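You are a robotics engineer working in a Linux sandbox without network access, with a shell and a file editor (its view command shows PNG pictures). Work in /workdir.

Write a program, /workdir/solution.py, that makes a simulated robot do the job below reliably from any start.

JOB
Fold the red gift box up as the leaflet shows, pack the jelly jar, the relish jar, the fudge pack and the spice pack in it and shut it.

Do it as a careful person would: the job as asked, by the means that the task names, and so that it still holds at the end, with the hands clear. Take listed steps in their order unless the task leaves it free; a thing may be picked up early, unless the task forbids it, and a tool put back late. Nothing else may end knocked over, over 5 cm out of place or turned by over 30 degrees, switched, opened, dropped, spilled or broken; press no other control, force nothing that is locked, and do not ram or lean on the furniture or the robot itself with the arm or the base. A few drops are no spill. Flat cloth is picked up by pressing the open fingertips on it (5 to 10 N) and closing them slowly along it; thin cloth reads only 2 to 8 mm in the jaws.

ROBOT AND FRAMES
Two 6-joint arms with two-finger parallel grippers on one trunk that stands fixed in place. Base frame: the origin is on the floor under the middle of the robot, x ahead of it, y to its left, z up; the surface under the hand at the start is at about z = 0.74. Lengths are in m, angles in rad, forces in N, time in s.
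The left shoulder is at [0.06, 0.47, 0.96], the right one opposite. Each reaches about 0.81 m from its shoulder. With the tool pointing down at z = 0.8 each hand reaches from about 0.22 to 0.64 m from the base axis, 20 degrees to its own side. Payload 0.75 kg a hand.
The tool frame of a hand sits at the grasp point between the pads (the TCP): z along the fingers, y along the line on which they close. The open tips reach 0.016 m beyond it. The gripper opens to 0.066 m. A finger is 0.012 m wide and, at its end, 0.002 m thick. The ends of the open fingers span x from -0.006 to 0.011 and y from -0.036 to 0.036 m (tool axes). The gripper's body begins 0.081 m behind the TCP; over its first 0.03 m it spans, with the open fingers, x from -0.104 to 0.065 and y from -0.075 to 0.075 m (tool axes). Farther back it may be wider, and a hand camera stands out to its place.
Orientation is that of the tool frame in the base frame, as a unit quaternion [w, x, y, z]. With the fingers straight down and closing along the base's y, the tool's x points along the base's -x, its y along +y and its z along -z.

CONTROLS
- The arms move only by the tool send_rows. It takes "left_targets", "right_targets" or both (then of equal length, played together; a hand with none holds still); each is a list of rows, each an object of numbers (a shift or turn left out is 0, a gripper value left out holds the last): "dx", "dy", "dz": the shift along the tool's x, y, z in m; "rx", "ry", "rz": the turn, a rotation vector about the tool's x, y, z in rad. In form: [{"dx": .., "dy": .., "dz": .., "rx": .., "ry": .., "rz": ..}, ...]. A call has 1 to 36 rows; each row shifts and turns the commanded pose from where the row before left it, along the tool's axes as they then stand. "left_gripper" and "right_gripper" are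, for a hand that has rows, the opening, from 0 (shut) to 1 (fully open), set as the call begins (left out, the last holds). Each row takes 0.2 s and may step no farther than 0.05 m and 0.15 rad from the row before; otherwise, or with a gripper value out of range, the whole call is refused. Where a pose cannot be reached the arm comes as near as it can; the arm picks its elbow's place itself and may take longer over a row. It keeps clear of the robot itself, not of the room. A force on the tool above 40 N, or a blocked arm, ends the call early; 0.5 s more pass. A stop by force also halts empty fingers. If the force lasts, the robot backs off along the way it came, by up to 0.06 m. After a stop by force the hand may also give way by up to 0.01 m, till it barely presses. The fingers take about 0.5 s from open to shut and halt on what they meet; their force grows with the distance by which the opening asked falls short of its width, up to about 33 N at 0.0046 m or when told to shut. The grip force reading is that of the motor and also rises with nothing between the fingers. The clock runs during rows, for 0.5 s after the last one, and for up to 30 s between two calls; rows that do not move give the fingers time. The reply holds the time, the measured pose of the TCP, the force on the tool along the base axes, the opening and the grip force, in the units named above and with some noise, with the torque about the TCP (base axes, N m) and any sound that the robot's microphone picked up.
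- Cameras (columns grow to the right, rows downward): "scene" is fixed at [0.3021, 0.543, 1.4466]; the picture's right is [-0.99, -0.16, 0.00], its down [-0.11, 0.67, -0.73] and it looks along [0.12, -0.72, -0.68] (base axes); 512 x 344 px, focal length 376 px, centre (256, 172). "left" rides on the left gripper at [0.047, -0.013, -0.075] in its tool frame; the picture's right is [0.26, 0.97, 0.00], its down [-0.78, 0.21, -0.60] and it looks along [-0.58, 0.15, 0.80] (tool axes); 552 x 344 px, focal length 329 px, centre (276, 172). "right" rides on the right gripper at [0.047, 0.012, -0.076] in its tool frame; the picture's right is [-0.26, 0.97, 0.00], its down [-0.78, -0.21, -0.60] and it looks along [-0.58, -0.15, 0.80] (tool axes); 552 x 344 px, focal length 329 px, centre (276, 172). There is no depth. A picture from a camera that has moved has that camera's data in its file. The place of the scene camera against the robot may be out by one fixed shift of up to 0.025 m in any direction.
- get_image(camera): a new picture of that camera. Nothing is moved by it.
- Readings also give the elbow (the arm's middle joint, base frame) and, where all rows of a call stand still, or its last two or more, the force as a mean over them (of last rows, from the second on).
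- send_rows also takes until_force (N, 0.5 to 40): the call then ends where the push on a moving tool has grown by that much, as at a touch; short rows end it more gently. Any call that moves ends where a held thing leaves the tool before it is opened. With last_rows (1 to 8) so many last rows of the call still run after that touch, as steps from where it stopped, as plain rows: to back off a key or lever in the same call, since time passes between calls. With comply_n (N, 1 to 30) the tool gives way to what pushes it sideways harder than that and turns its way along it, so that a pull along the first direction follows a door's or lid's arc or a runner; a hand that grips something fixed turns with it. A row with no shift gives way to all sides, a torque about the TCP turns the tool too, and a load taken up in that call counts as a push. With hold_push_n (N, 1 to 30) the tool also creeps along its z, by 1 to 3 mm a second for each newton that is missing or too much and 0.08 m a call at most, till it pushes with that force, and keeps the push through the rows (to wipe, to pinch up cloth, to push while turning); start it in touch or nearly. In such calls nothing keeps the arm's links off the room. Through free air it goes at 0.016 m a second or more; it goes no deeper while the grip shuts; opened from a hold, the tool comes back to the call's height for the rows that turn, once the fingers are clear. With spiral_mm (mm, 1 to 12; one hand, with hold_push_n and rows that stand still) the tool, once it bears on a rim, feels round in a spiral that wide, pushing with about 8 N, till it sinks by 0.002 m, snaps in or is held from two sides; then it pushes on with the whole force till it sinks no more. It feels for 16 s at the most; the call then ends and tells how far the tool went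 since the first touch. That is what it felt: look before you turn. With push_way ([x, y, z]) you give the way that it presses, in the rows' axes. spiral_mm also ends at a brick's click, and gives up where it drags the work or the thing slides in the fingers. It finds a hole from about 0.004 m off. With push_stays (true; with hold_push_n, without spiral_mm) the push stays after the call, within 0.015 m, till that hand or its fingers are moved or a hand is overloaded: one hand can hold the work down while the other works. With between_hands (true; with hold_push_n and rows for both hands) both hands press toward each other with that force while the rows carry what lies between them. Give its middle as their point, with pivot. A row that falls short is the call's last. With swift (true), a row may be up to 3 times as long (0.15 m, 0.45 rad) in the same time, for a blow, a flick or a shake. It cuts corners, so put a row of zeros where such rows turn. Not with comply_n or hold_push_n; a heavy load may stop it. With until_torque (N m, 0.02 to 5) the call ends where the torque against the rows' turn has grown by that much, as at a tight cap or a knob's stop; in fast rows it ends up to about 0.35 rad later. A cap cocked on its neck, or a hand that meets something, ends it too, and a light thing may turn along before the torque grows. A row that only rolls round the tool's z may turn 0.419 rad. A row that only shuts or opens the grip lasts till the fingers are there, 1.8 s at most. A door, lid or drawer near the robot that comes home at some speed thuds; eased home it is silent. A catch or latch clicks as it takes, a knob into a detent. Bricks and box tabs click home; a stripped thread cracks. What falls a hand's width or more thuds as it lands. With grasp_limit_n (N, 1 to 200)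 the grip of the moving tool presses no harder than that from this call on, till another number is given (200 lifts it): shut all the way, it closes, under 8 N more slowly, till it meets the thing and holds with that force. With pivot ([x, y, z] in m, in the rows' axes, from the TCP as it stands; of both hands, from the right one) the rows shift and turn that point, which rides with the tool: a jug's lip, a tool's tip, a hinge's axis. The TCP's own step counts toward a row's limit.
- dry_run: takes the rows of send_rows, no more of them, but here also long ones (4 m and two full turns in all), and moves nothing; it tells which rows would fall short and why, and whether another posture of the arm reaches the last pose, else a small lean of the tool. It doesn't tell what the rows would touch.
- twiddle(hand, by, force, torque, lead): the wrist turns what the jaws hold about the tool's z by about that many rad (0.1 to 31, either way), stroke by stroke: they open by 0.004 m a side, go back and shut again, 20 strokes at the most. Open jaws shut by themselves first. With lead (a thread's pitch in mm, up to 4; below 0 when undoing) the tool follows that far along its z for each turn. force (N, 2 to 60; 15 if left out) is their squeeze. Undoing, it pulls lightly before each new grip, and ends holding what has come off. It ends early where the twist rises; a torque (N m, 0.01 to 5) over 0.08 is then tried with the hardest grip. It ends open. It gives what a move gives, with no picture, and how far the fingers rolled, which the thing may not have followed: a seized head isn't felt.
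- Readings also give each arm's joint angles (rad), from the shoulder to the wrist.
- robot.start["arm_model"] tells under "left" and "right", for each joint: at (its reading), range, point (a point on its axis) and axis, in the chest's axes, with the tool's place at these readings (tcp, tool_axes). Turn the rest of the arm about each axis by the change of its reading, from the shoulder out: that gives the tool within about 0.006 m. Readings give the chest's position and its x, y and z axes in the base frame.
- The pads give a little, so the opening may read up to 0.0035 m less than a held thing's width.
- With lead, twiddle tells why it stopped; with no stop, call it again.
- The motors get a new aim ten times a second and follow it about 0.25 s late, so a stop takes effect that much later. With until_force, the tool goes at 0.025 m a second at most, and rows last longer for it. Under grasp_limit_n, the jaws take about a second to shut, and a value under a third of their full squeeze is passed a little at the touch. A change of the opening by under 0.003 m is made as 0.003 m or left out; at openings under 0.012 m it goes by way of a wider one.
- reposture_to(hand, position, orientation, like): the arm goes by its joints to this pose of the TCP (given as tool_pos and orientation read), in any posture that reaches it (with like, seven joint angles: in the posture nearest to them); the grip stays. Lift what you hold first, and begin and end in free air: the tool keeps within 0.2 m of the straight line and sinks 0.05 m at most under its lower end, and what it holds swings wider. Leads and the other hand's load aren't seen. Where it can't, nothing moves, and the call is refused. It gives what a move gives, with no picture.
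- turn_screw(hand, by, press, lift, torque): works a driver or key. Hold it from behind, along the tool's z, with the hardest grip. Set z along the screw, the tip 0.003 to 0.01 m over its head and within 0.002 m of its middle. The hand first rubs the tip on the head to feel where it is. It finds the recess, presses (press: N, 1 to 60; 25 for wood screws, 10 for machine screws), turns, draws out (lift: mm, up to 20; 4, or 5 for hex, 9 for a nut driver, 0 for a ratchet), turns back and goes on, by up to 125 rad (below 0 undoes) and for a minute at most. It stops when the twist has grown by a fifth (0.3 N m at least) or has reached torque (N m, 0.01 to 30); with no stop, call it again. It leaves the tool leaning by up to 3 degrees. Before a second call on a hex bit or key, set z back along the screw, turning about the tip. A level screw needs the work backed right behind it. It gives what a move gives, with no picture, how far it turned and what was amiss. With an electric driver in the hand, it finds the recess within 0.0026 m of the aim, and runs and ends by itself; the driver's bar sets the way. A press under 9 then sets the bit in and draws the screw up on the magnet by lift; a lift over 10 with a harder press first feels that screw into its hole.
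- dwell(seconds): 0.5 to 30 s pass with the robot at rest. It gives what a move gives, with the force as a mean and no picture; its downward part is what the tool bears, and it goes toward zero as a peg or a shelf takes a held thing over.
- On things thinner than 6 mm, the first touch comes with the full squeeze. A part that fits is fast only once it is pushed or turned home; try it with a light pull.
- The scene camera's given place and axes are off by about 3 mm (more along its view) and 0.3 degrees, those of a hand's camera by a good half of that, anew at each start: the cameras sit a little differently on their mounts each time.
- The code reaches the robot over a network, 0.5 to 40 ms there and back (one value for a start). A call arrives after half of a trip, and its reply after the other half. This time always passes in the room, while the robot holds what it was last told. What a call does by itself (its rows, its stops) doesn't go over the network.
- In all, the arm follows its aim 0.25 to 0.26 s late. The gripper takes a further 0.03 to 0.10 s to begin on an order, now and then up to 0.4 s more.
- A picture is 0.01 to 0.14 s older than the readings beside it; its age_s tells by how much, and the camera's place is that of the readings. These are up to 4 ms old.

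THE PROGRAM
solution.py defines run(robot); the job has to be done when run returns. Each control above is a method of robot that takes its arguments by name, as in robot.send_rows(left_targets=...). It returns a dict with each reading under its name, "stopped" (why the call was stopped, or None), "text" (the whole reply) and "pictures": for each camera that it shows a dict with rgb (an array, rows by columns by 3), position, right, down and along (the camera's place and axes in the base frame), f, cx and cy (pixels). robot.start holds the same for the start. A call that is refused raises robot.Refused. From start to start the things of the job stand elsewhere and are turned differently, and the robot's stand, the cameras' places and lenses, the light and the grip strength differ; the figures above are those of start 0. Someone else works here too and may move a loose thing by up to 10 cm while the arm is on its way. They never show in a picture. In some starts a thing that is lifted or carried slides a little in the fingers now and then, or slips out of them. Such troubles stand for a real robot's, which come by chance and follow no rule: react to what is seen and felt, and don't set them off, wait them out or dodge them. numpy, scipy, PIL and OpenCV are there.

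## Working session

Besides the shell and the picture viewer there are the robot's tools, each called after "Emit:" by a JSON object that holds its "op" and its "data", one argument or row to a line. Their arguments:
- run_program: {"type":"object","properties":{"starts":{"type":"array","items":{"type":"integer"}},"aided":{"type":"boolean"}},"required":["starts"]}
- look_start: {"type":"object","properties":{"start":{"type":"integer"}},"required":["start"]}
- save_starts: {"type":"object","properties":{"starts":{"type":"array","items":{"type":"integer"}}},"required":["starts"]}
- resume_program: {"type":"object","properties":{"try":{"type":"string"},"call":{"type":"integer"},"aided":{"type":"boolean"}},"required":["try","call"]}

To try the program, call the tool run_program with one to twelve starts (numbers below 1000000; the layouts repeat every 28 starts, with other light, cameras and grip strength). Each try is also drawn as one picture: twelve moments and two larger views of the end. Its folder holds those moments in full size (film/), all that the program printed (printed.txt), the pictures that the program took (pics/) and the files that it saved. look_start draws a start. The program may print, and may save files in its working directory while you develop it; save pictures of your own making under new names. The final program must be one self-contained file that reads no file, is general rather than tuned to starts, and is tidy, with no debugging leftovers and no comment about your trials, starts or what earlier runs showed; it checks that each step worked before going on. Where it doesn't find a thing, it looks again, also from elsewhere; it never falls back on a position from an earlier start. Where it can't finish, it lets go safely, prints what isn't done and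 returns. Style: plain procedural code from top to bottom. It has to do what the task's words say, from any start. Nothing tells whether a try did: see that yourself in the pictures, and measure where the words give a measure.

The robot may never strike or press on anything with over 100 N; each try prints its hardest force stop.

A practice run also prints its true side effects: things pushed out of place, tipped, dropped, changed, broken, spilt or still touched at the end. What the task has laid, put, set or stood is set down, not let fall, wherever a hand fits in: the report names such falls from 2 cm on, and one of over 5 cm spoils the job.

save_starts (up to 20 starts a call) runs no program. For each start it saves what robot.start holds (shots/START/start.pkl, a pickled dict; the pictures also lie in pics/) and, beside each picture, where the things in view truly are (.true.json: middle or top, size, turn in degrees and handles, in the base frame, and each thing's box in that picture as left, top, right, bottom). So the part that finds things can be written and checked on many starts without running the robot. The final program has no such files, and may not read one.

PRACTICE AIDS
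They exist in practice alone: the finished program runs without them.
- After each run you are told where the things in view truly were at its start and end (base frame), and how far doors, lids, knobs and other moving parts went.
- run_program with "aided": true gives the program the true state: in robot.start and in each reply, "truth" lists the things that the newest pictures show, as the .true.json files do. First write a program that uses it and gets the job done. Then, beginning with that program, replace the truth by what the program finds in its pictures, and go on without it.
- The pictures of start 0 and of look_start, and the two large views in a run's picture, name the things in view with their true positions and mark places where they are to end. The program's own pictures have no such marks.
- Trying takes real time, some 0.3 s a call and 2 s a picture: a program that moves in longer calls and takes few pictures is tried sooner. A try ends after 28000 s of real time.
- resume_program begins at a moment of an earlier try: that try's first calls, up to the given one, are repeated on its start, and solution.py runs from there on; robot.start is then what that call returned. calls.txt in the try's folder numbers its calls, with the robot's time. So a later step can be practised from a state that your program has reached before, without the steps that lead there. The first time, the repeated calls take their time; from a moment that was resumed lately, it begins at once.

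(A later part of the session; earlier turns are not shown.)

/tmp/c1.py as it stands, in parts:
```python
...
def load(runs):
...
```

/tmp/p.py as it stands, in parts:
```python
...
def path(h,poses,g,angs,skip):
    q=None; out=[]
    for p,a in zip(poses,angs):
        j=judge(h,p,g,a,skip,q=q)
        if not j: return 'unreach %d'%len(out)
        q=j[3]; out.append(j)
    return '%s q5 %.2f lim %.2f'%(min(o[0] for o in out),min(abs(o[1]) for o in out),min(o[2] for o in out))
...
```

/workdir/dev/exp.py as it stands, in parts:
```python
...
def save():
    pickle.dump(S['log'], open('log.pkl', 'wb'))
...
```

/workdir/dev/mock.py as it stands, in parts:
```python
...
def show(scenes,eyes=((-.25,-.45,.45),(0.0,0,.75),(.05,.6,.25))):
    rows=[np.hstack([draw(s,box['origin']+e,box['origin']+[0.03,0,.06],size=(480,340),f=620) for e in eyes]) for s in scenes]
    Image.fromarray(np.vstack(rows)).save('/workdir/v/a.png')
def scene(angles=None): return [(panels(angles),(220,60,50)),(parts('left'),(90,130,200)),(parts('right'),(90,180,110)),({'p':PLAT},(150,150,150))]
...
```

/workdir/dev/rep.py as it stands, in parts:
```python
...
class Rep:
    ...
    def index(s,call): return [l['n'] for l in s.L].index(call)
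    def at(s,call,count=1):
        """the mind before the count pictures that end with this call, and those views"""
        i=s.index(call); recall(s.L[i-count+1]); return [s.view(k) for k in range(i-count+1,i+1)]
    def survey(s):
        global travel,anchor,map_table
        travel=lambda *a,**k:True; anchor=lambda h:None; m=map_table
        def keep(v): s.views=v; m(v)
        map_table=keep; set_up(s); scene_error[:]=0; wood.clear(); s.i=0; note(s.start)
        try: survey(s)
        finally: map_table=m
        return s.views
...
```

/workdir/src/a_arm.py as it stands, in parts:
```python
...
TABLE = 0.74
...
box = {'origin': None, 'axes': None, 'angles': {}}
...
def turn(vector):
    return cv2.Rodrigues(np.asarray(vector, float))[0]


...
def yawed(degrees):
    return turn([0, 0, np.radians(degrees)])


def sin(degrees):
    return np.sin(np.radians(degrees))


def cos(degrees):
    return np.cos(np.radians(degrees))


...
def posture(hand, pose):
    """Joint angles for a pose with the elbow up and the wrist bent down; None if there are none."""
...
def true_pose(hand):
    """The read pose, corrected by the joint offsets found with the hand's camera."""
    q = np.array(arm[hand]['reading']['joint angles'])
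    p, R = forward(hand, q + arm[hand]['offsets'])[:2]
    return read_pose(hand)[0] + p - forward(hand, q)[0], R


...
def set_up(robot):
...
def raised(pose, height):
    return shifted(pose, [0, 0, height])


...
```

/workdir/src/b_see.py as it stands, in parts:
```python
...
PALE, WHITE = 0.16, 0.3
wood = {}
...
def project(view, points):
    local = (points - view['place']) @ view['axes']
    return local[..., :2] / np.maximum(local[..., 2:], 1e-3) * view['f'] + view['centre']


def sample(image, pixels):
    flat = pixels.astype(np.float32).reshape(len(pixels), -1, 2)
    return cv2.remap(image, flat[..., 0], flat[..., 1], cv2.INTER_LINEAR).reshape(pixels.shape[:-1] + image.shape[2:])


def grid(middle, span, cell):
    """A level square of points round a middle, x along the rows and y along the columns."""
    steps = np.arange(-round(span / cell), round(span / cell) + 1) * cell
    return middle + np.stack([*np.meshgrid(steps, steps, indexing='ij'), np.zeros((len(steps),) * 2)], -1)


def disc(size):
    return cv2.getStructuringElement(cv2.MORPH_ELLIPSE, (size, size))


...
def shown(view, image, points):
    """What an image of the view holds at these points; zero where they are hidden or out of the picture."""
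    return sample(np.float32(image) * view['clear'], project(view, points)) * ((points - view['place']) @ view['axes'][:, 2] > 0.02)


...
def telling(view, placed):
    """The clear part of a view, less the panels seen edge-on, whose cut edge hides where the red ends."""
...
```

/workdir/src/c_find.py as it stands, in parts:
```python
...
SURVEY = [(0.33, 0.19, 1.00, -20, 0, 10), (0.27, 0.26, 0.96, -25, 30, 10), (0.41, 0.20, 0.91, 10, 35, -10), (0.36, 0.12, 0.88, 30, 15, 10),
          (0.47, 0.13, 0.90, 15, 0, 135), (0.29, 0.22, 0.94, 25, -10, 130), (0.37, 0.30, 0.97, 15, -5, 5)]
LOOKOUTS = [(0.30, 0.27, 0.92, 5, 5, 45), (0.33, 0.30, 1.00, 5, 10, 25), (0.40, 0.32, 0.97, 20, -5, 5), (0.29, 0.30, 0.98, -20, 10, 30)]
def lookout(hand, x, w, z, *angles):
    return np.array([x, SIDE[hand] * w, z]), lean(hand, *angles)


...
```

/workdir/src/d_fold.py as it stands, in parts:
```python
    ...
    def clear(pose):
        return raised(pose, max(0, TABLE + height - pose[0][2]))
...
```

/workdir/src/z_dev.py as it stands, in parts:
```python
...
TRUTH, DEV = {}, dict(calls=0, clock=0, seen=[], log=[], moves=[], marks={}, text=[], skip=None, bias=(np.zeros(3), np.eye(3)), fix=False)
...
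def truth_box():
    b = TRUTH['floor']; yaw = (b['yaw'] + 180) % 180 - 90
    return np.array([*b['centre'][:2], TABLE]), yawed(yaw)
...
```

```bash
cd /workdir; cat > /tmp/new_find.py <<'E'


# ---------------------------------------------------------------- finding the jars and packs

SIZES = {'jelly jar': (0.043, 0.043, 0.04), 'relish jar': (0.043, 0.043, 0.04),
         'fudge pack': (0.06, 0.036, 0.02), 'spice pack': (0.055, 0.036, 0.02)}
items = {}
table = {}


def thing(name, place, yaw, tipped=False):
    """A jar or pack with the middle of its foot at a place; one that is tipped has been turned over about its x axis."""
    return dict(place=place, yaw=yaw, tipped=tipped, round='jar' in name and not tipped, size=np.array(SIZES[name])[[0, 1 + tipped, 2 - tipped]])


def outside(item, points):
    """How far points lie outside a thing's footprint; below zero inside it."""
    if item['round']:
        return np.linalg.norm((points - item['place'])[..., :2], axis=-1) - item['size'][0] / 2
    return (np.abs((points - item['place']) @ yawed(item['yaw']))[..., :2] - item['size'][:2] / 2).max(-1)


def cylinder(radius, *heights):
    return np.array([[radius * cos(a), radius * sin(a), z] for a in range(0, 360, 15) for z in heights])


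JAR = {'body': cylinder(0.0215, -0.02, 0.01), 'lid': cylinder(0.0205, 0.01, 0.02), 'label': cylinder(0.0165, 0.02)}
CUBE = np.array([[x, y, z] for x in (-0.5, 0.5) for y in (-0.5, 0.5) for z in (-0.5, 0.5)])


def part_colours(view, name):
    """For each part of a thing, and for the halo round it, the pixels that have a fitting colour."""
    tint, blue = view['tint'], view['blue']
    if 'pack' in name:
        own = (tint > 2 * PALE) & (view['red'] < -0.095) if name == 'spice pack' else (tint > PALE) & (tint < 0.45) & (blue < 0.27)
        return {'body': own, 'halo': ~own}
    gold = (tint - blue / 2 > 0.12) & (blue < 0.05)
    own = (tint < -0.25) & (blue > 0.42) if name == 'jelly jar' else blue < -0.75
    return {'body': own | (tint > PALE) & (blue > 0.2), 'lid': gold, 'label': (tint > PALE) & (blue > 0.08), 'halo': ~(gold | own)}


def part_shapes(name, yaw, tipped, eye, cell):
    """How the parts of a thing, and a halo round it, cover the level of its top as seen from an eye. The eye is given from that top."""
    R, half = yawed(yaw) @ turn([tipped * np.pi / 2, 0, 0]), round(0.06 / cell)
    parts = list(JAR.items()) if 'jar' in name else [('body', CUBE * SIZES[name])]
    drawn = np.zeros((2 * half + 1,) * 2, np.uint8)
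    for number, (_, corners) in list(enumerate(parts, 1))[::1 if R[:, 2] @ eye > 0.01 else -1]:
        rays = corners @ R.T - [0, 0, SIZES[name][2 - tipped] / 2] - eye
        cells = (eye - rays * eye[2] / rays[:, 2:])[:, 1::-1] / cell + half
        cv2.fillConvexPoly(drawn, cv2.convexHull(np.int32(np.round(8 * cells))), number, shift=3)
    beyond = cv2.distanceTransform(np.uint8(drawn == 0), cv2.DIST_L2, 3) * cell
    within = cv2.distanceTransform(np.uint8(drawn > 0), cv2.DIST_L2, 3) * cell
    shapes = {part: (drawn == number) * np.minimum(within / 0.004, 1) for number, (part, _) in enumerate(parts, 1)}
    return dict(shapes, halo=np.minimum(beyond / 0.006, 1) * (beyond < 0.012))


def level_colours(view, name, points, cell, hidden):
    """For each part, which of these level points the view shows in its colour, and which it shows at all."""
    maps, lettering = {}, disc(int(0.008 / cell) | 1)
    for part, fitting in part_colours(view, name).items():
        seen = shown(view, ~hidden | fitting, points)
        if part == 'halo':
            maps[part] = np.maximum(seen - cv2.morphologyEx(shown(view, ~fitting, points), cv2.MORPH_CLOSE, lettering), 0), seen
        else:
            hit = shown(view, fitting, points)
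            hit = hit if part == 'lid' else cv2.morphologyEx(hit, cv2.MORPH_CLOSE, lettering)
            maps[part] = hit, np.maximum(seen, hit)
    return maps


def trust(view, points):
    return (view['place'][2] - points[..., 2]) ** 2 / np.linalg.norm(points - view['place'], axis=-1) ** 3


def match(views, name, around, span, tipped):
    """(score, thing) for the place within a span of a point, and the yaw, at which the views look most like the thing."""
    close = len(views) == 1
    cell, level = 0.001 if close else 0.002, np.array([0, 0, SIZES[name][2 - tipped]])
    points, places = grid(around + level, span + 0.06, cell), grid(around, span, cell)
    maps = [(view, level_colours(view, name, points, cell, (view['red'] > 0.2) & (not close))) for view in views]
    maps = [(view, colours) for view, colours in maps if close or colours['body'][1].mean() > 0.05]
    allowed = np.all([places[..., 0] > 0.25] + [outside(item, places) > 0.008 for other, item in items.items() if other != name], 0)
    found = [(0, None)]
    for yaw in range(0, 180, 3 if close else 9) if 'pack' in name else range(0, 360, 8 if close else 20) if tipped else [0]:
        hits, seen, areas = defaultdict(float), defaultdict(float), defaultdict(float)
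        for view, colours in maps:
            weight = 1 if close else trust(view, around + level)
            for part, shape in part_shapes(name, yaw, tipped, view['place'] - around - level, cell).items():
                shape = np.float32(shape) * cell ** 2
                hits[part] += weight * cv2.matchTemplate(colours[part][0], shape, cv2.TM_CCORR)
                seen[part] += weight * cv2.matchTemplate(colours[part][1], shape, cv2.TM_CCORR)
                areas[part] += shape.sum() / len(maps)
        if maps:
            shares = [np.log(0.02 + np.maximum(hits[part], 0) / np.maximum(seen[part], 0.4 * areas[part] + 1e-9)) for part in areas]
            scores = allowed * np.exp(np.average(shares, 0, [min(area, 0.0003) for area in areas.values()]))
            found.append((scores.max(), thing(name, places.reshape(-1, 3)[scores.argmax()], yaw, tipped)))
    return max(found, key=lambda pair: pair[0])


def likely_places(views, name, around, span):
    """The places within a span of a point where the views best agree on a patch of the thing's colours and size."""
    points = grid(around + [0, 0, 0.7 * SIZES[name][2]], span + 0.03, 0.003)
    votes, weights = 0, 0
    for view in views:
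        own = np.any([fitting for part, fitting in part_colours(view, name).items() if part != 'halo'], 0)
        votes, weights = votes + trust(view, points) * shown(view, own, points), weights + trust(view, points) * shown(view, own | (view['red'] < 0.2), points)
    share = np.float32(votes / np.maximum(weights, 0.3))
    patch = (cv2.blur(share, (9, 9)) - cv2.blur(share, (27, 27))) * (points[..., 0] > 0.24) * (points[..., 0] < 0.76)
    peaks = (patch == cv2.dilate(patch, disc(15))) & (patch > 0.1)
    return [np.array([*point[:2], TABLE]) for point in points[peaks][np.argsort(-patch[peaks])[:8]]]


def locate(views, name, around, span, stances=(False,)):
    """Finds a thing on the table, within a span of a point; None if the views don't show it."""
    found = [match(views, name, place, 0.018, tipped) for place in likely_places(views, name, around, span) for tipped in stances]
    DEV['found'] = found  #dev
    score, item = max(found + [(0, None)], key=lambda pair: pair[0])
    return item if score > 0.6 else None
E
cat > /tmp/e1.py <<'E'
exec(open('/workdir/dev/rep.py').read())
from collections import defaultdict
import os
def views_of(run):
    f='/tmp/sv_%s.pkl'%run
    if not os.path.exists(f):
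        global out,find_items
        r=Rep(run); out=lambda *a:None; keep={}
        def grab(v): keep['v']=v; raise KeyError
        find_items=grab
        try: r.survey()
        except KeyError: pass
        for l in r.L[:15]: TRUTH.update(l['truth'])
        o,B=truth_box()
        pickle.dump((keep['v'],{n:(np.r_[TRUTH[n]['centre'][:2],TABLE]+(box['origin']-o)*[1,1,0],TRUTH[n]['yaw']) for n in SIZES if n in TRUTH}),open(f,'wb'))
    return pickle.load(open(f,'rb'))
run=sys.argv[1]; V,T=views_of(run)
exec(open('/tmp/new_find.py').read())
s=run+' '; t0=time.time()
for name in SIZES:
    items.clear(); locate(V,name,np.array([0.48,0,TABLE]),0.55)
    F=[f for f in DEV['found'] if f[1]]
    if name not in T: s+='| none '; continue
    d=lambda f:np.linalg.norm(f[1]['place']-T[name][0])
    true=max([f for f in F if d(f)<0.03],key=lambda f:f[0],default=None)
    other=[f for f in F if d(f)>=0.03]
    sib=[f for f in other if any(np.linalg.norm(f[1]['place']-T[n][0])<0.03 for n in T if n!=name)]
    s+='| %s %s it%.2f bg%.2f '%(name[:3],'--' if not true else '%.2f #%d %2.0fmm%s'%(true[0],[f is true for f in F].index(True),d(true)*1000,'' if 'jar' in name else ' %3.0f'%((true[1]['yaw']-T[name][1]+90)%180-90)),max([f[0] for f in sib]+[0]),max([f[0] for f in other if not any(f is g for g in sib)]+[0]))
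print(s,'%.0fs'%(time.time()-t0))
E
nproc; ls -d runs/054* runs/044* | xargs -n1 basename | OMP_NUM_THREADS=1 xargs -P 4 -n1 python3 /tmp/e1.py 2>&1 | tail -30
```

```text
2
044_start12 | jel 0.76 #0  4mm it0.47 bg0.37 | rel 0.81 #1  0mm it0.72 bg0.37 | fud 0.99 #2  3mm  -1 it0.00 bg0.85 | spi 0.99 #1  1mm  -3 it0.00 bg0.00  5s
044_start0 | jel 0.76 #0  2mm it0.35 bg0.37 | rel 0.86 #1  3mm it0.48 bg0.37 | fud 0.97 #0  3mm  -4 it0.51 bg0.78 | spi 0.97 #1  1mm  -2 it0.00 bg0.00  5s
044_start10 | jel 0.69 #0  1mm it0.71 bg0.35 | rel 0.82 #7  2mm it0.51 bg0.35 | fud 0.97 #0  3mm   2 it0.75 bg0.77 | spi 0.99 #0  3mm   0 it0.00 bg0.00  8s
044_start1 | jel 0.52 #6 13mm it0.83 bg0.53 | rel 0.89 #1  1mm it0.35 bg0.53 | fud 0.96 #0  0mm  -5 it0.00 bg0.82 | spi 0.99 #0  2mm  -1 it0.00 bg0.00  8s
044_start16 | jel 0.78 #0  5mm it0.42 bg0.37 | rel 0.84 #1  1mm it0.72 bg0.37 | fud 0.98 #1  6mm   4 it0.00 bg0.77 | spi 0.97 #1  1mm  -5 it0.00 bg0.00  6s
044_start19 | jel 0.55 #0  4mm it0.54 bg0.17 | rel 0.84 #4  1mm it0.57 bg0.17 | fud 1.00 #1  3mm   0 it0.81 bg0.75 | spi 0.96 #1  0mm   3 it0.00 bg0.00  7s
044_start2 | jel 0.77 #1  3mm it0.46 bg0.38 | rel 0.80 #1  1mm it0.43 bg0.38 | fud 0.99 #0  1mm  -2 it0.83 bg0.77 | spi 0.96 #0  2mm   1 it0.00 bg0.00  6s
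044_start24 | jel 0.52 #0  6mm it0.53 bg0.36 | rel 0.54 #1  6mm it0.35 bg0.36 | fud 0.97 #2  8mm  -5 it0.00 bg0.75 | spi 0.96 #0  6mm  -2 it0.00 bg0.00  6s
044_start27 | jel 0.80 #0  5mm it0.79 bg0.39 | rel 0.90 #3  2mm it0.76 bg0.39 | fud 1.00 #0  3mm  -4 it0.00 bg0.85 | spi 0.99 #1  2mm   2 it0.00 bg0.00  5s
044_start5 | jel 0.67 #2  5mm it0.46 bg0.36 | rel 0.47 #0  8mm it0.46 bg0.36 | fud 0.98 #2  7mm   0 it0.64 bg0.79 | spi 0.99 #0  5mm   3 it0.00 bg0.00  7s
044_start8 | jel 0.55 #0  4mm it0.40 bg0.37 | rel 0.81 #1  4mm it0.55 bg0.37 | fud 1.00 #1  4mm   1 it0.81 bg0.85 | spi 0.98 #0  5mm  -2 it0.00 bg0.00  6s
044_start6 | jel 0.81 #0  3mm it0.72 bg0.37 | rel 0.83 #1  1mm it0.66 bg0.37 | fud 0.98 #0  4mm  -4 it0.00 bg0.75 | spi 0.99 #1  3mm   4 it0.00 bg0.00  7s
054_start11 | jel -- it0.51 bg0.57 | rel 0.81 #0  0mm it0.75 bg0.37 | fud 0.97 #2  2mm  -4 it0.62 bg0.84 | spi 0.96 #1  1mm   2 it0.00 bg0.00  6s
054_start13 | jel 0.71 #0  1mm it0.53 bg0.51 | rel 0.87 #4  5mm it0.58 bg0.51 | fud 0.99 #1  2mm  -1 it0.53 bg0.75 | spi 0.99 #1  2mm   3 it0.00 bg0.00  7s
054_start15 | jel 0.76 #0  4mm it0.65 bg0.37 | rel 0.79 #1  2mm it0.74 bg0.37 | fud 0.91 #1  4mm   2 it0.00 bg0.88 | spi 0.94 #1  4mm   4 it0.00 bg0.00  5s
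054_start14 | jel 0.73 #0  2mm it0.68 bg0.42 | rel 0.85 #5  1mm it0.49 bg0.42 | fud 0.88 #1  5mm   2 it0.71 bg0.87 | spi 0.99 #0  1mm  -3 it0.00 bg0.00  7s
054_start17 | jel 0.71 #0  4mm it0.47 bg0.37 | rel 0.81 #1  1mm it0.45 bg0.37 | fud -- it0.00 bg0.81 | spi 0.98 #1  1mm  -2 it0.00 bg0.00  5s
054_start20 | jel -- it0.72 bg0.47 | rel 0.82 #2  1mm it0.48 bg0.47 | fud 0.98 #1  4mm   1 it0.00 bg0.83 | spi 0.99 #0  2mm   0 it0.00 bg0.00  4s
054_start18 | jel 0.75 #0  3mm it0.39 bg0.34 | rel 0.69 #5  1mm it0.69 bg0.37 | fud 0.98 #0  3mm   3 it0.56 bg0.77 | spi 0.99 #0  0mm   3 it0.00 bg0.00  6s
054_start21 | jel 0.70 #0  2mm it0.35 bg0.43 | rel 0.87 #5  5mm it0.40 bg0.43 | fud 0.95 #4  1mm   5 it0.00 bg0.79 | spi 0.98 #0  3mm   3 it0.00 bg0.00  6s
054_start22 | jel 0.48 #1  4mm it0.47 bg0.36 | rel 0.47 #0 15mm it0.49 bg0.36 | fud 0.92 #5  3mm  -2 it0.93 bg0.77 | spi 0.99 #0  1mm   1 it0.00 bg0.00  6s
054_start4 | jel 0.57 #0  1mm it0.71 bg0.37 | rel 0.82 #1  3mm it0.43 bg0.37 | fud 0.93 #0  5mm   6 it0.00 bg0.78 | spi 0.97 #0  1mm   1 it0.00 bg0.00  5s
054_start7 | jel 0.75 #0  3mm it0.46 bg0.44 | rel 0.89 #3  2mm it0.66 bg0.44 | fud 0.99 #1  4mm   1 it0.00 bg0.81 | spi 0.99 #1  2mm   3 it0.00 bg0.00  4s
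054_start9 | jel 0.69 #2  1mm it0.36 bg0.36 | rel 0.81 #1  4mm it0.62 bg0.36 | fud 0.97 #0  2mm   4 it0.73 bg0.81 | spi 0.97 #0  5mm   3 it0.00 bg0.00  5s
```

```bash
cd /workdir; sed -i "s|            found.append((scores.max(), thing(name, places.reshape(-1, 3)\[scores.argmax()\], yaw, tipped)))|&\n            found[-1][1]['parts'] = ' '.join('%s%.2f' % (p[:2], np.exp(s.ravel()[scores.argmax()])) for p, s in zip(areas, shares))  #dev|" /tmp/new_find.py
cat > /tmp/e2.py <<'E'
exec(open('/tmp/e1.py').read().split("run=sys.argv")[0])
exec(open('/tmp/new_find.py').read())
ims=[]
for a in sys.argv[1:]:
    run,name=a.split(':'); name=[n for n in SIZES if n.startswith(name)][0]; V,T=views_of(run)
    if 'jar' in name: sc,it=match(V,name,T[name][0],0.018,False)
    else:
        locate(V,name,np.array([0.48,0,TABLE]),0.55); sc,it=max([f for f in DEV['found'] if f[1] and np.linalg.norm(f[1]['place']-T[name][0])>0.03],key=lambda f:f[0])
    print(run,name,round(sc,2),it['parts'],it['place'].round(3))
    P=grid(it['place']+[0,0,SIZES[name][2]],0.05,0.001); row=[]
    for v in sorted(V,key=lambda v:-trust(v,it['place'])*shown(v,np.ones_like(v['red']),P)[35:65,35:65].mean())[:5]:
        C=part_colours(v,name); im=np.uint8(255*(np.clip(sample(v['rgb'],project(v,P)),0,255)/255)**.7)
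        b=np.dstack([255*shown(v,C.get('lid',C['body']),P),255*shown(v,C.get('label',C['body']),P),255*shown(v,C['body'],P)])+60*(1-shown(v,np.ones_like(v['red']),P))[...,None]
        cv2.putText(im,'%.1f%s'%(trust(v,it['place']),v['camera'][0]),(1,10),0,.35,(0,255,255)); row+=[im,np.uint8(np.clip(b,0,255))]
    ims.append(np.hstack(row))
Image.fromarray(np.vstack(ims)).save('/workdir/v/a.png')
E
python3 /tmp/e2.py 044_start1:jel 044_start19:jel 044_start24:rel 044_start5:rel 054_start22:rel 054_start11:jel 054_start15:fud 054_start14:fud 044_start27:fud
```

```text
044_start1 jelly jar 0.74 bo0.81 li0.37 la1.01 ha1.01 [0.64 0.19 0.74]
044_start19 jelly jar 0.56 bo0.16 li0.60 la0.99 ha1.00 [0.45 0.37 0.74]
044_start24 relish jar 0.55 bo0.50 li0.18 la0.97 ha1.00 [ 0.3  -0.23  0.74]
044_start5 relish jar 0.47 bo0.15 li0.44 la0.74 ha0.99 [ 0.38 -0.31  0.74]
054_start22 relish jar 0.47 bo0.51 li0.13 la0.81 ha0.95 [ 0.38 -0.33  0.74]
054_start11 jelly jar 0.79 bo0.67 li0.55 la1.02 ha1.02 [0.67 0.21 0.74]
054_start15 fudge pack 0.88 bo0.96 ha0.81 [ 0.51 -0.45  0.74]
054_start14 fudge pack 0.87 bo0.90 ha0.83 [ 0.53 -0.53  0.74]
044_start27 fudge pack 0.85 bo0.84 ha0.85 [ 0.63 -0.5   0.74]
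```

View /workdir/v/a.png

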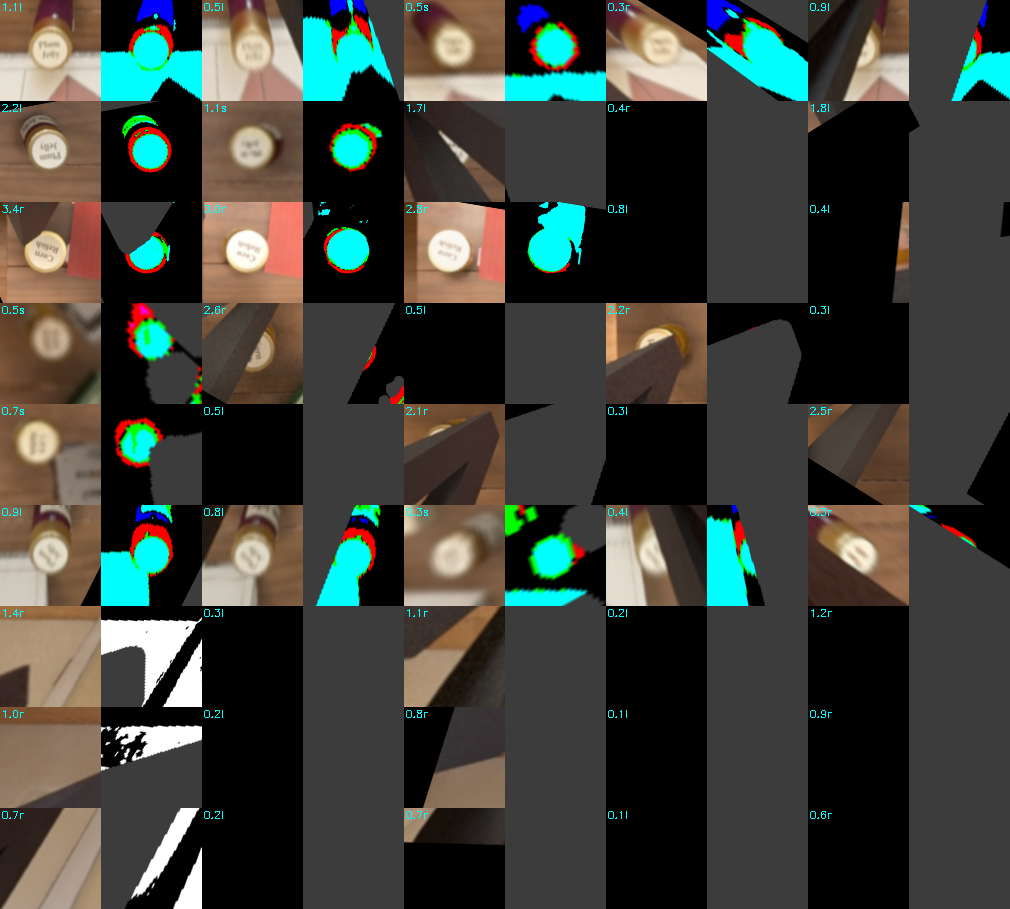

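```bash
cd /workdir; cat > /tmp/e3.py <<'E'
exec(open('/tmp/e1.py').read().split("run=sys.argv")[0])
exec(open('/tmp/new_find.py').read())
r=Rep('054_start20'); set_up(r)
V,T=views_of('054_start20'); v0=V[0]; assert v0['camera']=='left'
P=grid(np.array([0.5,0.2,TABLE+0.03]),0.3,0.01)
zone=(P[...,0]>0.27)&(P[...,0]<0.72)&(P[...,1]>-0.01)&(P[...,1]<0.46)
clear=cv2.erode(np.min([v['clear'] for v in V if v['camera']=='left'],0),disc(25),borderValue=0)
def cover(place):
    p,R=lookout('left',*place); v=dict(v0,place=p+R@v0['on_tool'][0],axes=R@v0['on_tool'][1],clear=clear)
    return np.minimum(trust(v,P),2)*shown(v,np.ones_like(clear),P)
rng=np.random.default_rng(1); C=[]
while len(C)<1500:
    pl=(round(rng.uniform(.24,.42),2),round(rng.uniform(.27,.40),2),round(rng.uniform(.93,1.03),2),*(5*rng.integers([-5,-4,-6],[6,6,13])))
    q=posture('left',lookout('left',*pl))
    if q is not None and q[5]>0.4 and posture('left',raised(lookout('left',*pl),0.03)) is not None: C.append((pl,cover(pl)))
S=sum(cover(p) for p in SURVEY); L=[cover(p) for p in LOOKOUTS]
def merit(c): return -np.exp(-c[zone]/1.2).mean()
best=[]
for it in range(3):
    for k in range(3):
        rest=L[0]+sum(b[1] for i,b in enumerate(best) if i!=k)
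        b=max(C,key=lambda c:merit(rest+c[1])+2*merit(S+rest+c[1]))
        best[k:k+1]=[b]
print([tuple(map(float,b[0])) for b in best])
N=[b[1] for b in best]
def pic(c): return cv2.resize(cv2.applyColorMap(np.uint8(np.clip(c/5,0,1)*255*(0.4+0.6*zone)),cv2.COLORMAP_VIRIDIS)[::-1,::-1,::-1],None,fx=4,fy=4,interpolation=0)
for n,c in (('S',S),('S+L',S+sum(L)),('L',sum(L)),('S+new',S+L[0]+sum(N)),('new',L[0]+sum(N))): print(n,np.percentile(c[zone],[0,2,10,50]).round(1))
Image.fromarray(np.vstack([np.hstack([pic(S),pic(S+sum(L)),pic(sum(L)),pic(S+L[0]+sum(N))]),np.hstack([pic(L[0])]+[pic(n) for n in N])])).save('/workdir/v/a.png')
E
python3 /tmp/e3.py
```

```text
[(0.4, 0.33, 1.01, -10.0, -20.0, 25.0), (0.27, 0.36, 1.03, -10.0, 10.0, 50.0), (0.39, 0.35, 1.03, -15.0, 0.0, 30.0)]
S [0.  0.  0.5 2. ]
S+L [0.  0.  1.5 3.9]
L [0.  0.  0.  1.4]
S+new [0.  1.  2.  4.7]
new [0.  0.  0.7 2. ]
```

View /workdir/v/a.png

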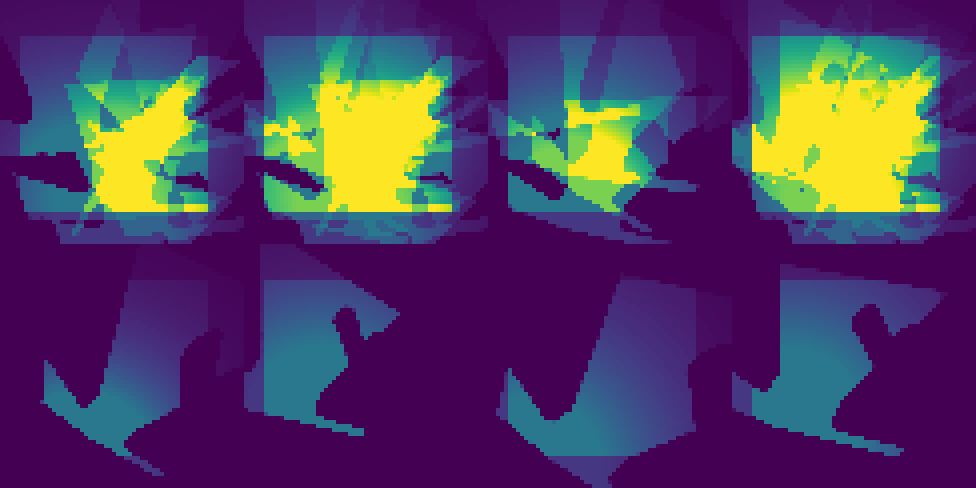

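```bash
cd /workdir; python3 - <<'E'
s=open('/tmp/new_find.py').read()
def rep(a,b):
    global s
    assert a in s,a
    s=s.replace(a,b)
rep("""    own = (tint < -0.25) & (blue > 0.42) if name == 'jelly jar' else blue < -0.75
    return {'body': own | (tint > PALE) & (blue > 0.2), 'lid': gold, 'label': (tint > PALE) & (blue > 0.08), 'halo': ~(gold | own)}""",
"""    filling = (tint < -0.25) & (blue > 0.42) | (blue < -0.75)
    return {'body': filling | (tint > PALE) | (view['light'] < 0.35), 'lid': gold, 'label': (tint > PALE) & (blue > 0.08), 'halo': ~(gold | filling)}""")
rep("0.4 * areas[part] + 1e-9","(0.4 if close else 1.2) * areas[part] + 1e-9")
rep("[min(area, 0.0003) for area in areas.values()]","[min(area / (1 + 3 * (part == 'body')), 0.0003) for part, area in areas.items()]")
rep("""if part != 'halo'], 0)
""","""if part != 'halo'], 0) & ((view['blue'] < 0.32) | (view['tint'] < 0))
""")
rep("(points[..., 0] < 0.76)","(points[..., 0] < 0.76) * (np.abs(points[..., 1]) < 0.48)")
rep("[:8]]","[:10]]")
open('/tmp/new_find.py','w').write(s)
s=open('/tmp/e1.py').read()
rep("    return pickle.load(open(f,'rb'))","""    V,T=pickle.load(open(f,'rb')); W=pickle.load(open('/workdir/runs/'+run+'/log.pkl','rb'))[-1]['wood']
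    for v in V: v['light']=(v['rgb']/np.nan_to_num(W[v['camera']],nan=100)).mean(2)
    return V,T""")
rep("for n in T if n!=name)","for n in T if n!=name and not ('jar' in n and 'jar' in name))")
rep("other=[f for f in F if d(f)>=0.03]","other=[f for f in F if d(f)>=0.03 and not ('jar' in name and any(np.linalg.norm(f[1]['place']-T[n][0])<0.03 for n in T if 'jar' in n))]")
rep("for name in SIZES:\n    items","for name in list(SIZES)[:3]:\n    items")
open('/tmp/e1.py','w').write(s)
E
ls -d runs/054* runs/044* | xargs -n1 basename | OMP_NUM_THREADS=1 xargs -P 2 -n1 python3 /tmp/e1.py 2>&1 | tail -30
cat > /tmp/e4.py <<'E'
exec(open('/workdir/dev/rep.py').read())
from collections import defaultdict
old=locate; old_outside=outside; R=[]
new={}; new.update(globals()); exec(open('/tmp/new_find.py').read(),new)
for run in sorted(glob.glob('/workdir/runs/'+sys.argv[1])):
    r=Rep(run.split('/')[-1])
    for c in [l['n'] for l in r.L if 'see_item' in l['by']]:
        v=r.at(c)[0]; v['light']=(v['rgb']/wood[v['camera']]).mean(2)
        name=min(SIZES,key=lambda n:np.linalg.norm(TRUTH[n]['centre']-true_pose(v['camera'])[0]))
        t=TRUTH[name]; foot=np.array(t['centre'])+DEV['bias'][0]-[0,0,SIZES[name][2]/2]
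        there=np.linalg.norm(TRUTH[name]['centre']-true_pose(v['camera'])[0])<0.13 and name in DEV['seen']
        if not there: foot=np.r_[(true_pose(v['camera'])[0]+true_pose(v['camera'])[1]@[-0.025,0,0.06])[:2],TABLE]
        around=foot+[0.004,-0.003,0]
        o=old([v],name,around,0.035); so=DEV['score']
        new['items']={}; t0=time.time(); sc,it=new['match']([v],name,around,0.035,False)
        R.append((run[-7:],c,name,there,so,sc,o and (o['place']-foot)[:2]*1000,(it['place']-foot)[:2]*1000,(it['yaw']-t['yaw']+90)%180-90,o and (o['yaw']-t['yaw']+90)%180-90,it['parts'],time.time()-t0))
for name in SIZES:
    X=[x for x in R if x[2]==name and x[3]]; Y=[x for x in X if x[6] is not None]
    print(name,len(X),'score',np.percentile([x[5] for x in X],[0,5,25,50]).round(2),'err new',np.percentile([np.hypot(*x[7]) for x in Y],[50,90,100]).round(1),'old',np.percentile([np.hypot(*x[6]) for x in Y],[50,90,100]).round(1),'diff',np.percentile([np.hypot(*(x[6]-x[7])) for x in Y],[50,90,100]).round(1),'yaw',np.percentile([abs(x[8]) for x in Y],[50,100]).round(),np.percentile([abs(x[9]) for x in Y],[50,100]).round(),'t %.1f'%np.mean([x[-1] for x in X]))
for x in R:
    if not x[3] or x[5]<(0.7 if 'jar' in x[2] else 0.85) or x[6] is None or np.hypot(*(x[6]-x[7]))>3: print(*x[:4],'%.2f %.2f'%x[4:6],x[6],x[7],x[10])
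E
python3 /tmp/e4.py "054*"
```

```text
044_start1 | jel 0.53 #7 13mm it0.64 bg0.52 | rel 0.92 #3  2mm it0.64 bg0.52 | fud 0.96 #0  0mm  -5 it0.00 bg0.78  3s
044_start0 | jel 0.83 #5  1mm it0.65 bg0.31 | rel 0.86 #0  4mm it0.65 bg0.31 | fud 0.97 #0  3mm  -4 it0.51 bg0.78  4s
044_start12 | jel 0.81 #5  3mm it0.67 bg0.54 | rel 0.87 #3  0mm it0.67 bg0.54 | fud 0.99 #2  3mm  -1 it0.60 bg0.82  3s
044_start10 | jel 0.79 #0  1mm it0.73 bg0.36 | rel 0.74 #3  7mm it0.73 bg0.36 | fud 0.97 #0  3mm   2 it0.75 bg0.77  3s
044_start16 | jel 0.85 #5  4mm it0.76 bg0.37 | rel 0.87 #2  1mm it0.76 bg0.37 | fud 0.98 #1  6mm   4 it0.61 bg0.77  3s
044_start19 | jel 0.84 #0  5mm it0.74 bg0.33 | rel 0.83 #5  9mm it0.74 bg0.33 | fud 1.00 #2  3mm   0 it0.81 bg0.71  4s
044_start2 | jel 0.85 #4  2mm it0.59 bg0.39 | rel 0.83 #2  1mm it0.59 bg0.39 | fud 0.99 #0  1mm  -2 it0.82 bg0.77  4s
044_start24 | jel 0.74 #2  5mm it0.64 bg0.34 | rel -- it0.64 bg0.34 | fud 0.97 #1  8mm  -5 it0.52 bg0.75  4s
044_start27 | jel 0.85 #1  4mm it0.74 bg0.43 | rel 0.93 #3  1mm it0.74 bg0.43 | fud 1.00 #0  3mm  -4 it0.68 bg0.79  3s
044_start5 | jel 0.84 #6  5mm it0.79 bg0.34 | rel 0.45 #1  6mm it0.79 bg0.34 | fud 0.98 #2  7mm   0 it0.49 bg0.79  3s
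044_start6 | jel 0.84 #0  2mm it0.70 bg0.46 | rel 0.89 #6  1mm it0.70 bg0.46 | fud 0.98 #0  4mm  -4 it0.63 bg0.74  4s
044_start8 | jel 0.71 #0  4mm it0.69 bg0.35 | rel 0.85 #4  4mm it0.69 bg0.35 | fud 1.00 #1  4mm   1 it0.81 bg0.76  3s
054_start11 | jel 0.81 #6  3mm it0.58 bg0.36 | rel 0.84 #1  1mm it0.58 bg0.36 | fud 0.97 #2  2mm  -4 it0.70 bg0.57  4s
054_start13 | jel 0.76 #5  4mm it0.76 bg0.47 | rel 0.90 #1  5mm it0.76 bg0.47 | fud 0.99 #1  2mm  -1 it0.53 bg0.75  4s
054_start14 | jel 0.84 #0  2mm it0.73 bg0.42 | rel 0.87 #5  1mm it0.73 bg0.42 | fud 0.88 #0  5mm   2 it0.71 bg0.81  3s
054_start15 | jel 0.73 #2  3mm it0.70 bg0.49 | rel 0.84 #5  2mm it0.70 bg0.49 | fud 0.91 #1  4mm   2 it0.52 bg0.88  4s
054_start17 | jel 0.73 #2  3mm it0.74 bg0.43 | rel 0.85 #3  2mm it0.74 bg0.43 | fud 0.76 #8  2mm  -1 it0.39 bg0.80  3s
054_start18 | jel 0.46 #6 14mm it0.75 bg0.35 | rel 0.43 #7  3mm it0.75 bg0.35 | fud 0.98 #0  3mm   3 it0.51 bg0.77  4s
054_start20 | jel -- it0.75 bg0.46 | rel 0.88 #0  2mm it0.75 bg0.46 | fud 0.98 #0  4mm   1 it0.53 bg0.77  3s
054_start21 | jel 0.73 #7  2mm it0.64 bg0.49 | rel 0.87 #0  2mm it0.64 bg0.49 | fud 0.95 #3  1mm   5 it0.00 bg0.79  3s
054_start22 | jel -- it0.74 bg0.00 | rel 0.45 #0  3mm it0.74 bg0.00 | fud 0.92 #5  3mm  -2 it0.62 bg0.72  3s
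054_start4 | jel 0.78 #1  1mm it0.69 bg0.33 | rel 0.88 #2  2mm it0.69 bg0.33 | fud 0.93 #0  5mm   6 it0.63 bg0.78  4s
054_start7 | jel 0.80 #6  3mm it0.72 bg0.42 | rel 0.91 #1  1mm it0.72 bg0.42 | fud 0.99 #1  4mm   1 it0.57 bg0.81  3s
054_start9 | jel 0.80 #4  2mm it0.75 bg0.47 | rel 0.87 #0  4mm it0.75 bg0.47 | fud 0.97 #0  2mm   4 it0.73 bg0.71  4s
jelly jar 51 score [0.82 0.84 0.9  0.92] err new [ 2.2  4.3 20.8] old [ 2.8  4.5 22. ] diff [2.  4.5 8.1] yaw [44. 89.] [44. 89.] t 0.0
relish jar 44 score [0.5  0.81 0.91 0.93] err new [2.  4.9 6.4] old [3.  5.1 7.1] diff [2.  3.2 6.7] yaw [63. 90.] [63. 90.] t 0.0
fudge pack 41 score [0.42 0.91 0.97 1.01] err new [ 2.2  5.  19.7] old [ 2.   4.5 20.6] diff [1.  2.2 4.1] yaw [ 1. 87.] [ 1. 81.] t 0.3
spice pack 35 score [0.92 0.99 1.01 1.01] err new [1.4 4.5 5.8] old [2.2 4.5 5.8] diff [1.  2.1 2.8] yaw [1. 8.] [1. 4.] t 0.3
start11 38 fudge pack True 0.82 0.97 [-5. -2.] [-1. -1.] bo1.00 ha0.94
start13 25 relish jar True 0.97 0.93 [0. 4.] [3. 4.] bo0.95 li0.78 la1.02 ha1.01
start13 34 relish jar True 0.70 0.90 [1. 7.] [4. 5.] bo0.86 li0.87 la1.02 ha0.83
start13 39 jelly jar True 0.98 0.90 [-3.  0.] [0. 0.] bo0.72 li0.75 la0.99 ha1.02
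start13 48 jelly jar True 0.96 0.94 [-3. -1.] [0. 0.] bo0.87 li0.82 la1.00 ha1.02
start13 388 fudge pack True 0.60 0.96 [-3.  0.] [-5.  3.] bo0.95 ha0.97
start14 373 fudge pack True 0.57 0.81 [-18.  10.] [-17.  10.] bo0.65 ha1.02
start15 38 jelly jar True 0.63 0.89 [3. 4.] [8. 5.] bo0.88 li0.69 la1.02 ha1.02
start15 42 jelly jar True 0.58 0.87 None [ 4. -3.] bo0.94 li0.66 la0.99 ha0.97
start15 53 jelly jar True 0.72 0.84 [-3. -2.] [ 4. -3.] bo0.94 li0.54 la1.02 ha1.01
start15 62 jelly jar True 0.63 0.93 [-2. -4.] [ 6. -5.] bo0.94 li0.76 la1.02 ha1.02
start15 78 spice pack False 0.34 0.14 None [-31. -38.] bo0.02 ha1.02
start15 358 jelly jar True 0.54 0.92 None [ 6. -5.] bo0.94 li0.75 la1.02 ha1.02
start15 369 jelly jar True 0.42 0.93 None [ 6. -5.] bo0.96 li0.77 la1.02 ha1.02
start15 380 jelly jar True 0.55 0.92 None [ 6. -5.] bo0.95 li0.74 la1.02 ha1.02
start15 389 jelly jar True 0.88 0.84 [-2. -2.] [ 3. -2.] bo0.95 li0.53 la1.02 ha1.02
start15 398 jelly jar True 0.72 0.92 [-1. -1.] [ 2. -1.] bo0.57 li0.73 la1.01 ha1.01
start15 413 spice pack False 0.41 0.14 None [-31. -38.] bo0.02 ha1.02
start15 422 spice pack False 0.42 0.14 None [-31. -38.] bo0.02 ha1.02
start15 431 spice pack False 0.43 0.14 None [-31. -38.] bo0.02 ha1.02
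start15 440 spice pack False 0.42 0.14 None [-31. -26.] bo0.02 ha1.02
start15 449 spice pack False 0.42 0.14 None [-31. -38.] bo0.02 ha1.02
start15 458 spice pack False 0.43 0.14 None [-31. -38.] bo0.02 ha1.02
start15 467 spice pack False 0.42 0.14 None [-31. -38.] bo0.02 ha1.02
start17 43 relish jar True 0.65 0.92 [-4. -1.] [-1.  0.] bo0.93 li0.75 la1.02 ha1.02
start17 311 jelly jar True 0.68 0.84 [ 3. -3.] [1. 0.] bo0.02 li0.56 la1.01 ha0.99
start18 53 relish jar True 0.92 0.97 [-6.  3.] [0. 0.] bo0.84 li0.94 la0.99 ha1.02
start18 62 relish jar True 0.81 0.98 [-4.  1.] [-0. -1.] bo0.85 li0.96 la1.01 ha1.02
start20 34 relish jar True 0.69 0.50 None [ 39. -20.] bo0.25 li0.42 la0.40 ha0.76
start20 291 jelly jar False 0.57 0.28 [28. 31.] [29. 32.] bo0.43 li0.02 la0.92 ha1.02
start20 294 jelly jar False 0.64 0.32 [-17. -14.] [39. 23.] bo0.86 li0.02 la0.94 ha1.02
start20 298 jelly jar False 0.65 0.29 [30. 21.] [30. 20.] bo0.23 li0.02 la0.95 ha1.02
start20 301 jelly jar False 0.63 0.33 [-20. -19.] [39. 22.] bo0.85 li0.02 la0.95 ha1.02
start20 305 jelly jar False 0.64 0.28 [29. 24.] [28. 23.] bo0.18 li0.02 la0.94 ha1.02
start20 308 jelly jar False 0.64 0.32 [-20. -14.] [39. 27.] bo0.85 li0.02 la0.95 ha1.02
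start20 312 jelly jar False 0.64 0.28 [29. 24.] [29. 23.] bo0.18 li0.02 la0.95 ha1.02
start21 366 fudge pack True 0.62 0.96 [0. 1.] [-2.  4.] bo0.98 ha0.95
start22 55 jelly jar True 0.96 0.90 [-4. -1.] [ 0. -2.] bo0.89 li0.72 la1.02 ha1.02
start22 64 fudge pack True 0.58 0.42 None [34.  5.] bo0.18 ha1.01
_start4 52 relish jar True 0.84 0.97 [-1.  0.] [2. 1.] bo0.83 li0.90 la1.01 ha1.02
_start4 61 relish jar True 0.72 0.97 [-3.  1.] [2. 0.] bo0.87 li0.92 la1.01 ha1.02
_start4 75 jelly jar True 0.93 0.90 [-3.  0.] [0. 0.] bo0.74 li0.74 la0.99 ha1.02
_start7 61 jelly jar True 0.95 0.92 [-2. -4.] [ 1. -3.] bo0.80 li0.80 la0.99 ha1.02
_start9 50 relish jar True 0.84 0.95 [2. 5.] [5. 4.] bo0.87 li0.86 la1.02 ha1.01
_start9 55 jelly jar True 0.93 0.89 [-4. -1.] [1. 0.] bo0.98 li0.66 la1.01 ha1.02
```

```bash
cd /workdir; python3 - <<'E'
s=open('/tmp/new_find.py').read()
def rep(a,b):
    global s
    assert a in s,a
    s=s.replace(a,b)
rep("""        return {'body': own, 'halo': ~own}""","""        return {'body': own, 'halo': ~own, 'any': own}""")
rep("""    return {'body': filling | (tint > PALE) | (view['light'] < 0.35), 'lid': gold, 'label': (tint > PALE) & (blue > 0.08), 'halo': ~(gold | filling)}""",
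"""    return {'body': filling | (tint > PALE) | (view['light'] < 0.35), 'lid': gold, 'label': (tint > PALE) & (blue > 0.12), 'halo': ~(gold | filling),
            'any': gold | filling | (tint > PALE) & (blue < 0.33)}""")
rep("""def level_colours(view, name, points, cell, hidden):""","""def telling(view):
    \"\"\"The pixels in which no wall of the box can be hiding a thing.\"\"\"
    return (view['red'] < 0.2) | (box['angles']['back'] < 45)


def level_colours(view, name, points, cell, close):""")
rep("shown(view, ~hidden | fitting, points)","shown(view, telling(view) | close | fitting, points)")
rep("cell, (view['red'] > 0.2) & (not close)))","cell, close))")
rep("""        own = np.any([fitting for part, fitting in part_colours(view, name).items() if part != 'halo'], 0) & ((view['blue'] < 0.32) | (view['tint'] < 0))
""","""        own = part_colours(view, name)['any']
""")
rep("own | (view['red'] < 0.2), points)","own | telling(view), points)")
rep("""scores = allowed * np.exp(np.average(shares, 0, [min(area / (1 + 3 * (part == 'body')), 0.0003) for part, area in areas.items()]))""",
"""scores = allowed * np.exp(np.average(shares, 0, [WEIGHTS[part] * min(area, 0.0003) for part, area in areas.items()]))""")
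rep("CUBE =","WEIGHTS = {'body': 0.5, 'lid': 1, 'label': 1, 'halo': 1.5}\nCUBE =")
open('/tmp/new_find.py','w').write(s)
s=open('/tmp/e1.py').read()
rep("    return V,T","    box['angles']={'back':0}\n    return V,T")
open('/tmp/e1.py','w').write(s)
E
ls -d runs/054* runs/044* | xargs -n1 basename | OMP_NUM_THREADS=1 xargs -P 2 -n1 python3 /tmp/e1.py 2>&1 | tail -30 | cut -c4-
```

```text
_start1 | jel 0.75 #7  3mm it0.64 bg0.56 | rel 0.94 #2  2mm it0.64 bg0.56 | fud 0.98 #0  2mm   4 it0.00 bg0.80  4s
_start0 | jel 0.82 #1  2mm it0.67 bg0.34 | rel 0.88 #0  4mm it0.67 bg0.34 | fud 0.99 #0  3mm  -4 it0.69 bg0.79  4s
_start12 | jel 0.81 #0  3mm it0.68 bg0.38 | rel 0.88 #3  1mm it0.68 bg0.38 | fud 0.99 #2  3mm  -1 it0.00 bg0.79  4s
_start10 | jel 0.81 #0  1mm it0.75 bg0.41 | rel 0.77 #3  7mm it0.75 bg0.41 | fud 0.99 #0  3mm   2 it0.84 bg0.72  4s
_start16 | jel 0.87 #5  5mm it0.76 bg0.36 | rel 0.88 #4  1mm it0.76 bg0.36 | fud 0.99 #1  6mm   4 it0.00 bg0.76  4s
_start19 | jel 0.85 #0  5mm it0.74 bg0.37 | rel 0.85 #4  9mm it0.74 bg0.37 | fud 1.00 #2  3mm   0 it0.89 bg0.67  4s
_start2 | jel -- it0.00 bg0.00 | rel 0.86 #2  1mm it0.00 bg0.00 | fud 1.00 #2  2mm  -2 it0.84 bg0.75  4s
_start24 | jel 0.76 #3  7mm it0.66 bg0.37 | rel 0.68 #9  2mm it0.66 bg0.37 | fud 0.99 #1  8mm  -5 it0.71 bg0.71  4s
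_start27 | jel 0.83 #1  5mm it0.73 bg0.34 | rel 0.94 #3  1mm it0.73 bg0.34 | fud 1.01 #0  3mm  -4 it0.81 bg0.74  4s
_start5 | jel 0.84 #5  5mm it0.78 bg0.38 | rel 0.47 #1  7mm it0.78 bg0.38 | fud 1.00 #1  6mm   0 it0.71 bg0.77  4s
_start6 | jel 0.85 #0  3mm it0.69 bg0.35 | rel 0.90 #4  1mm it0.69 bg0.35 | fud 0.99 #0  4mm  -4 it0.00 bg0.81  4s
_start8 | jel 0.77 #0  4mm it0.69 bg0.42 | rel 0.86 #4  4mm it0.69 bg0.42 | fud 1.01 #1  4mm   1 it0.89 bg0.70  4s
_start13 | jel 0.78 #6  1mm it0.77 bg0.48 | rel 0.91 #1  5mm it0.77 bg0.48 | fud 1.00 #1  2mm  -1 it0.77 bg0.80  4s
_start11 | jel 0.84 #6  2mm it0.60 bg0.36 | rel 0.85 #1  0mm it0.60 bg0.36 | fud 0.98 #2  2mm   5 it0.80 bg0.67  4s
_start14 | jel 0.83 #0  4mm it0.72 bg0.44 | rel 0.89 #5  1mm it0.72 bg0.44 | fud 0.94 #0  5mm   2 it0.83 bg0.82  4s
_start15 | jel 0.74 #2  3mm it0.71 bg0.38 | rel 0.86 #4  2mm it0.71 bg0.38 | fud 0.95 #1  4mm   2 it0.72 bg0.86  4s
_start17 | jel 0.81 #5  4mm it0.75 bg0.40 | rel 0.87 #4  2mm it0.75 bg0.40 | fud 0.88 #8  2mm  -1 it0.74 bg0.74  4s
_start18 | jel 0.72 #6  4mm it0.74 bg0.36 | rel 0.50 #5  2mm it0.74 bg0.36 | fud 1.00 #0  3mm   3 it0.68 bg0.77  4s
_start20 | jel 0.35 #8  3mm it0.75 bg0.44 | rel 0.90 #0  2mm it0.75 bg0.44 | fud 0.98 #0  4mm   1 it0.72 bg0.73  4s
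_start21 | jel 0.80 #7  1mm it0.63 bg0.50 | rel 0.88 #0  2mm it0.63 bg0.50 | fud 0.98 #3  1mm  -4 it0.00 bg0.79  4s
_start22 | jel -- it0.73 bg0.00 | rel 0.46 #1  3mm it0.73 bg0.00 | fud 0.97 #5  3mm  -2 it0.79 bg0.78  4s
_start4 | jel 0.78 #0  1mm it0.70 bg0.38 | rel 0.89 #1  2mm it0.70 bg0.38 | fud 0.96 #0  5mm   6 it0.78 bg0.78  4s
_start7 | jel 0.80 #5  2mm it0.73 bg0.35 | rel 0.93 #2  1mm it0.73 bg0.35 | fud 1.00 #1  4mm   1 it0.76 bg0.79  4s
_start9 | jel 0.82 #2  2mm it0.73 bg0.49 | rel 0.88 #0  4mm it0.73 bg0.49 | fud 0.99 #0  2mm  -5 it0.85 bg0.79  4s
```

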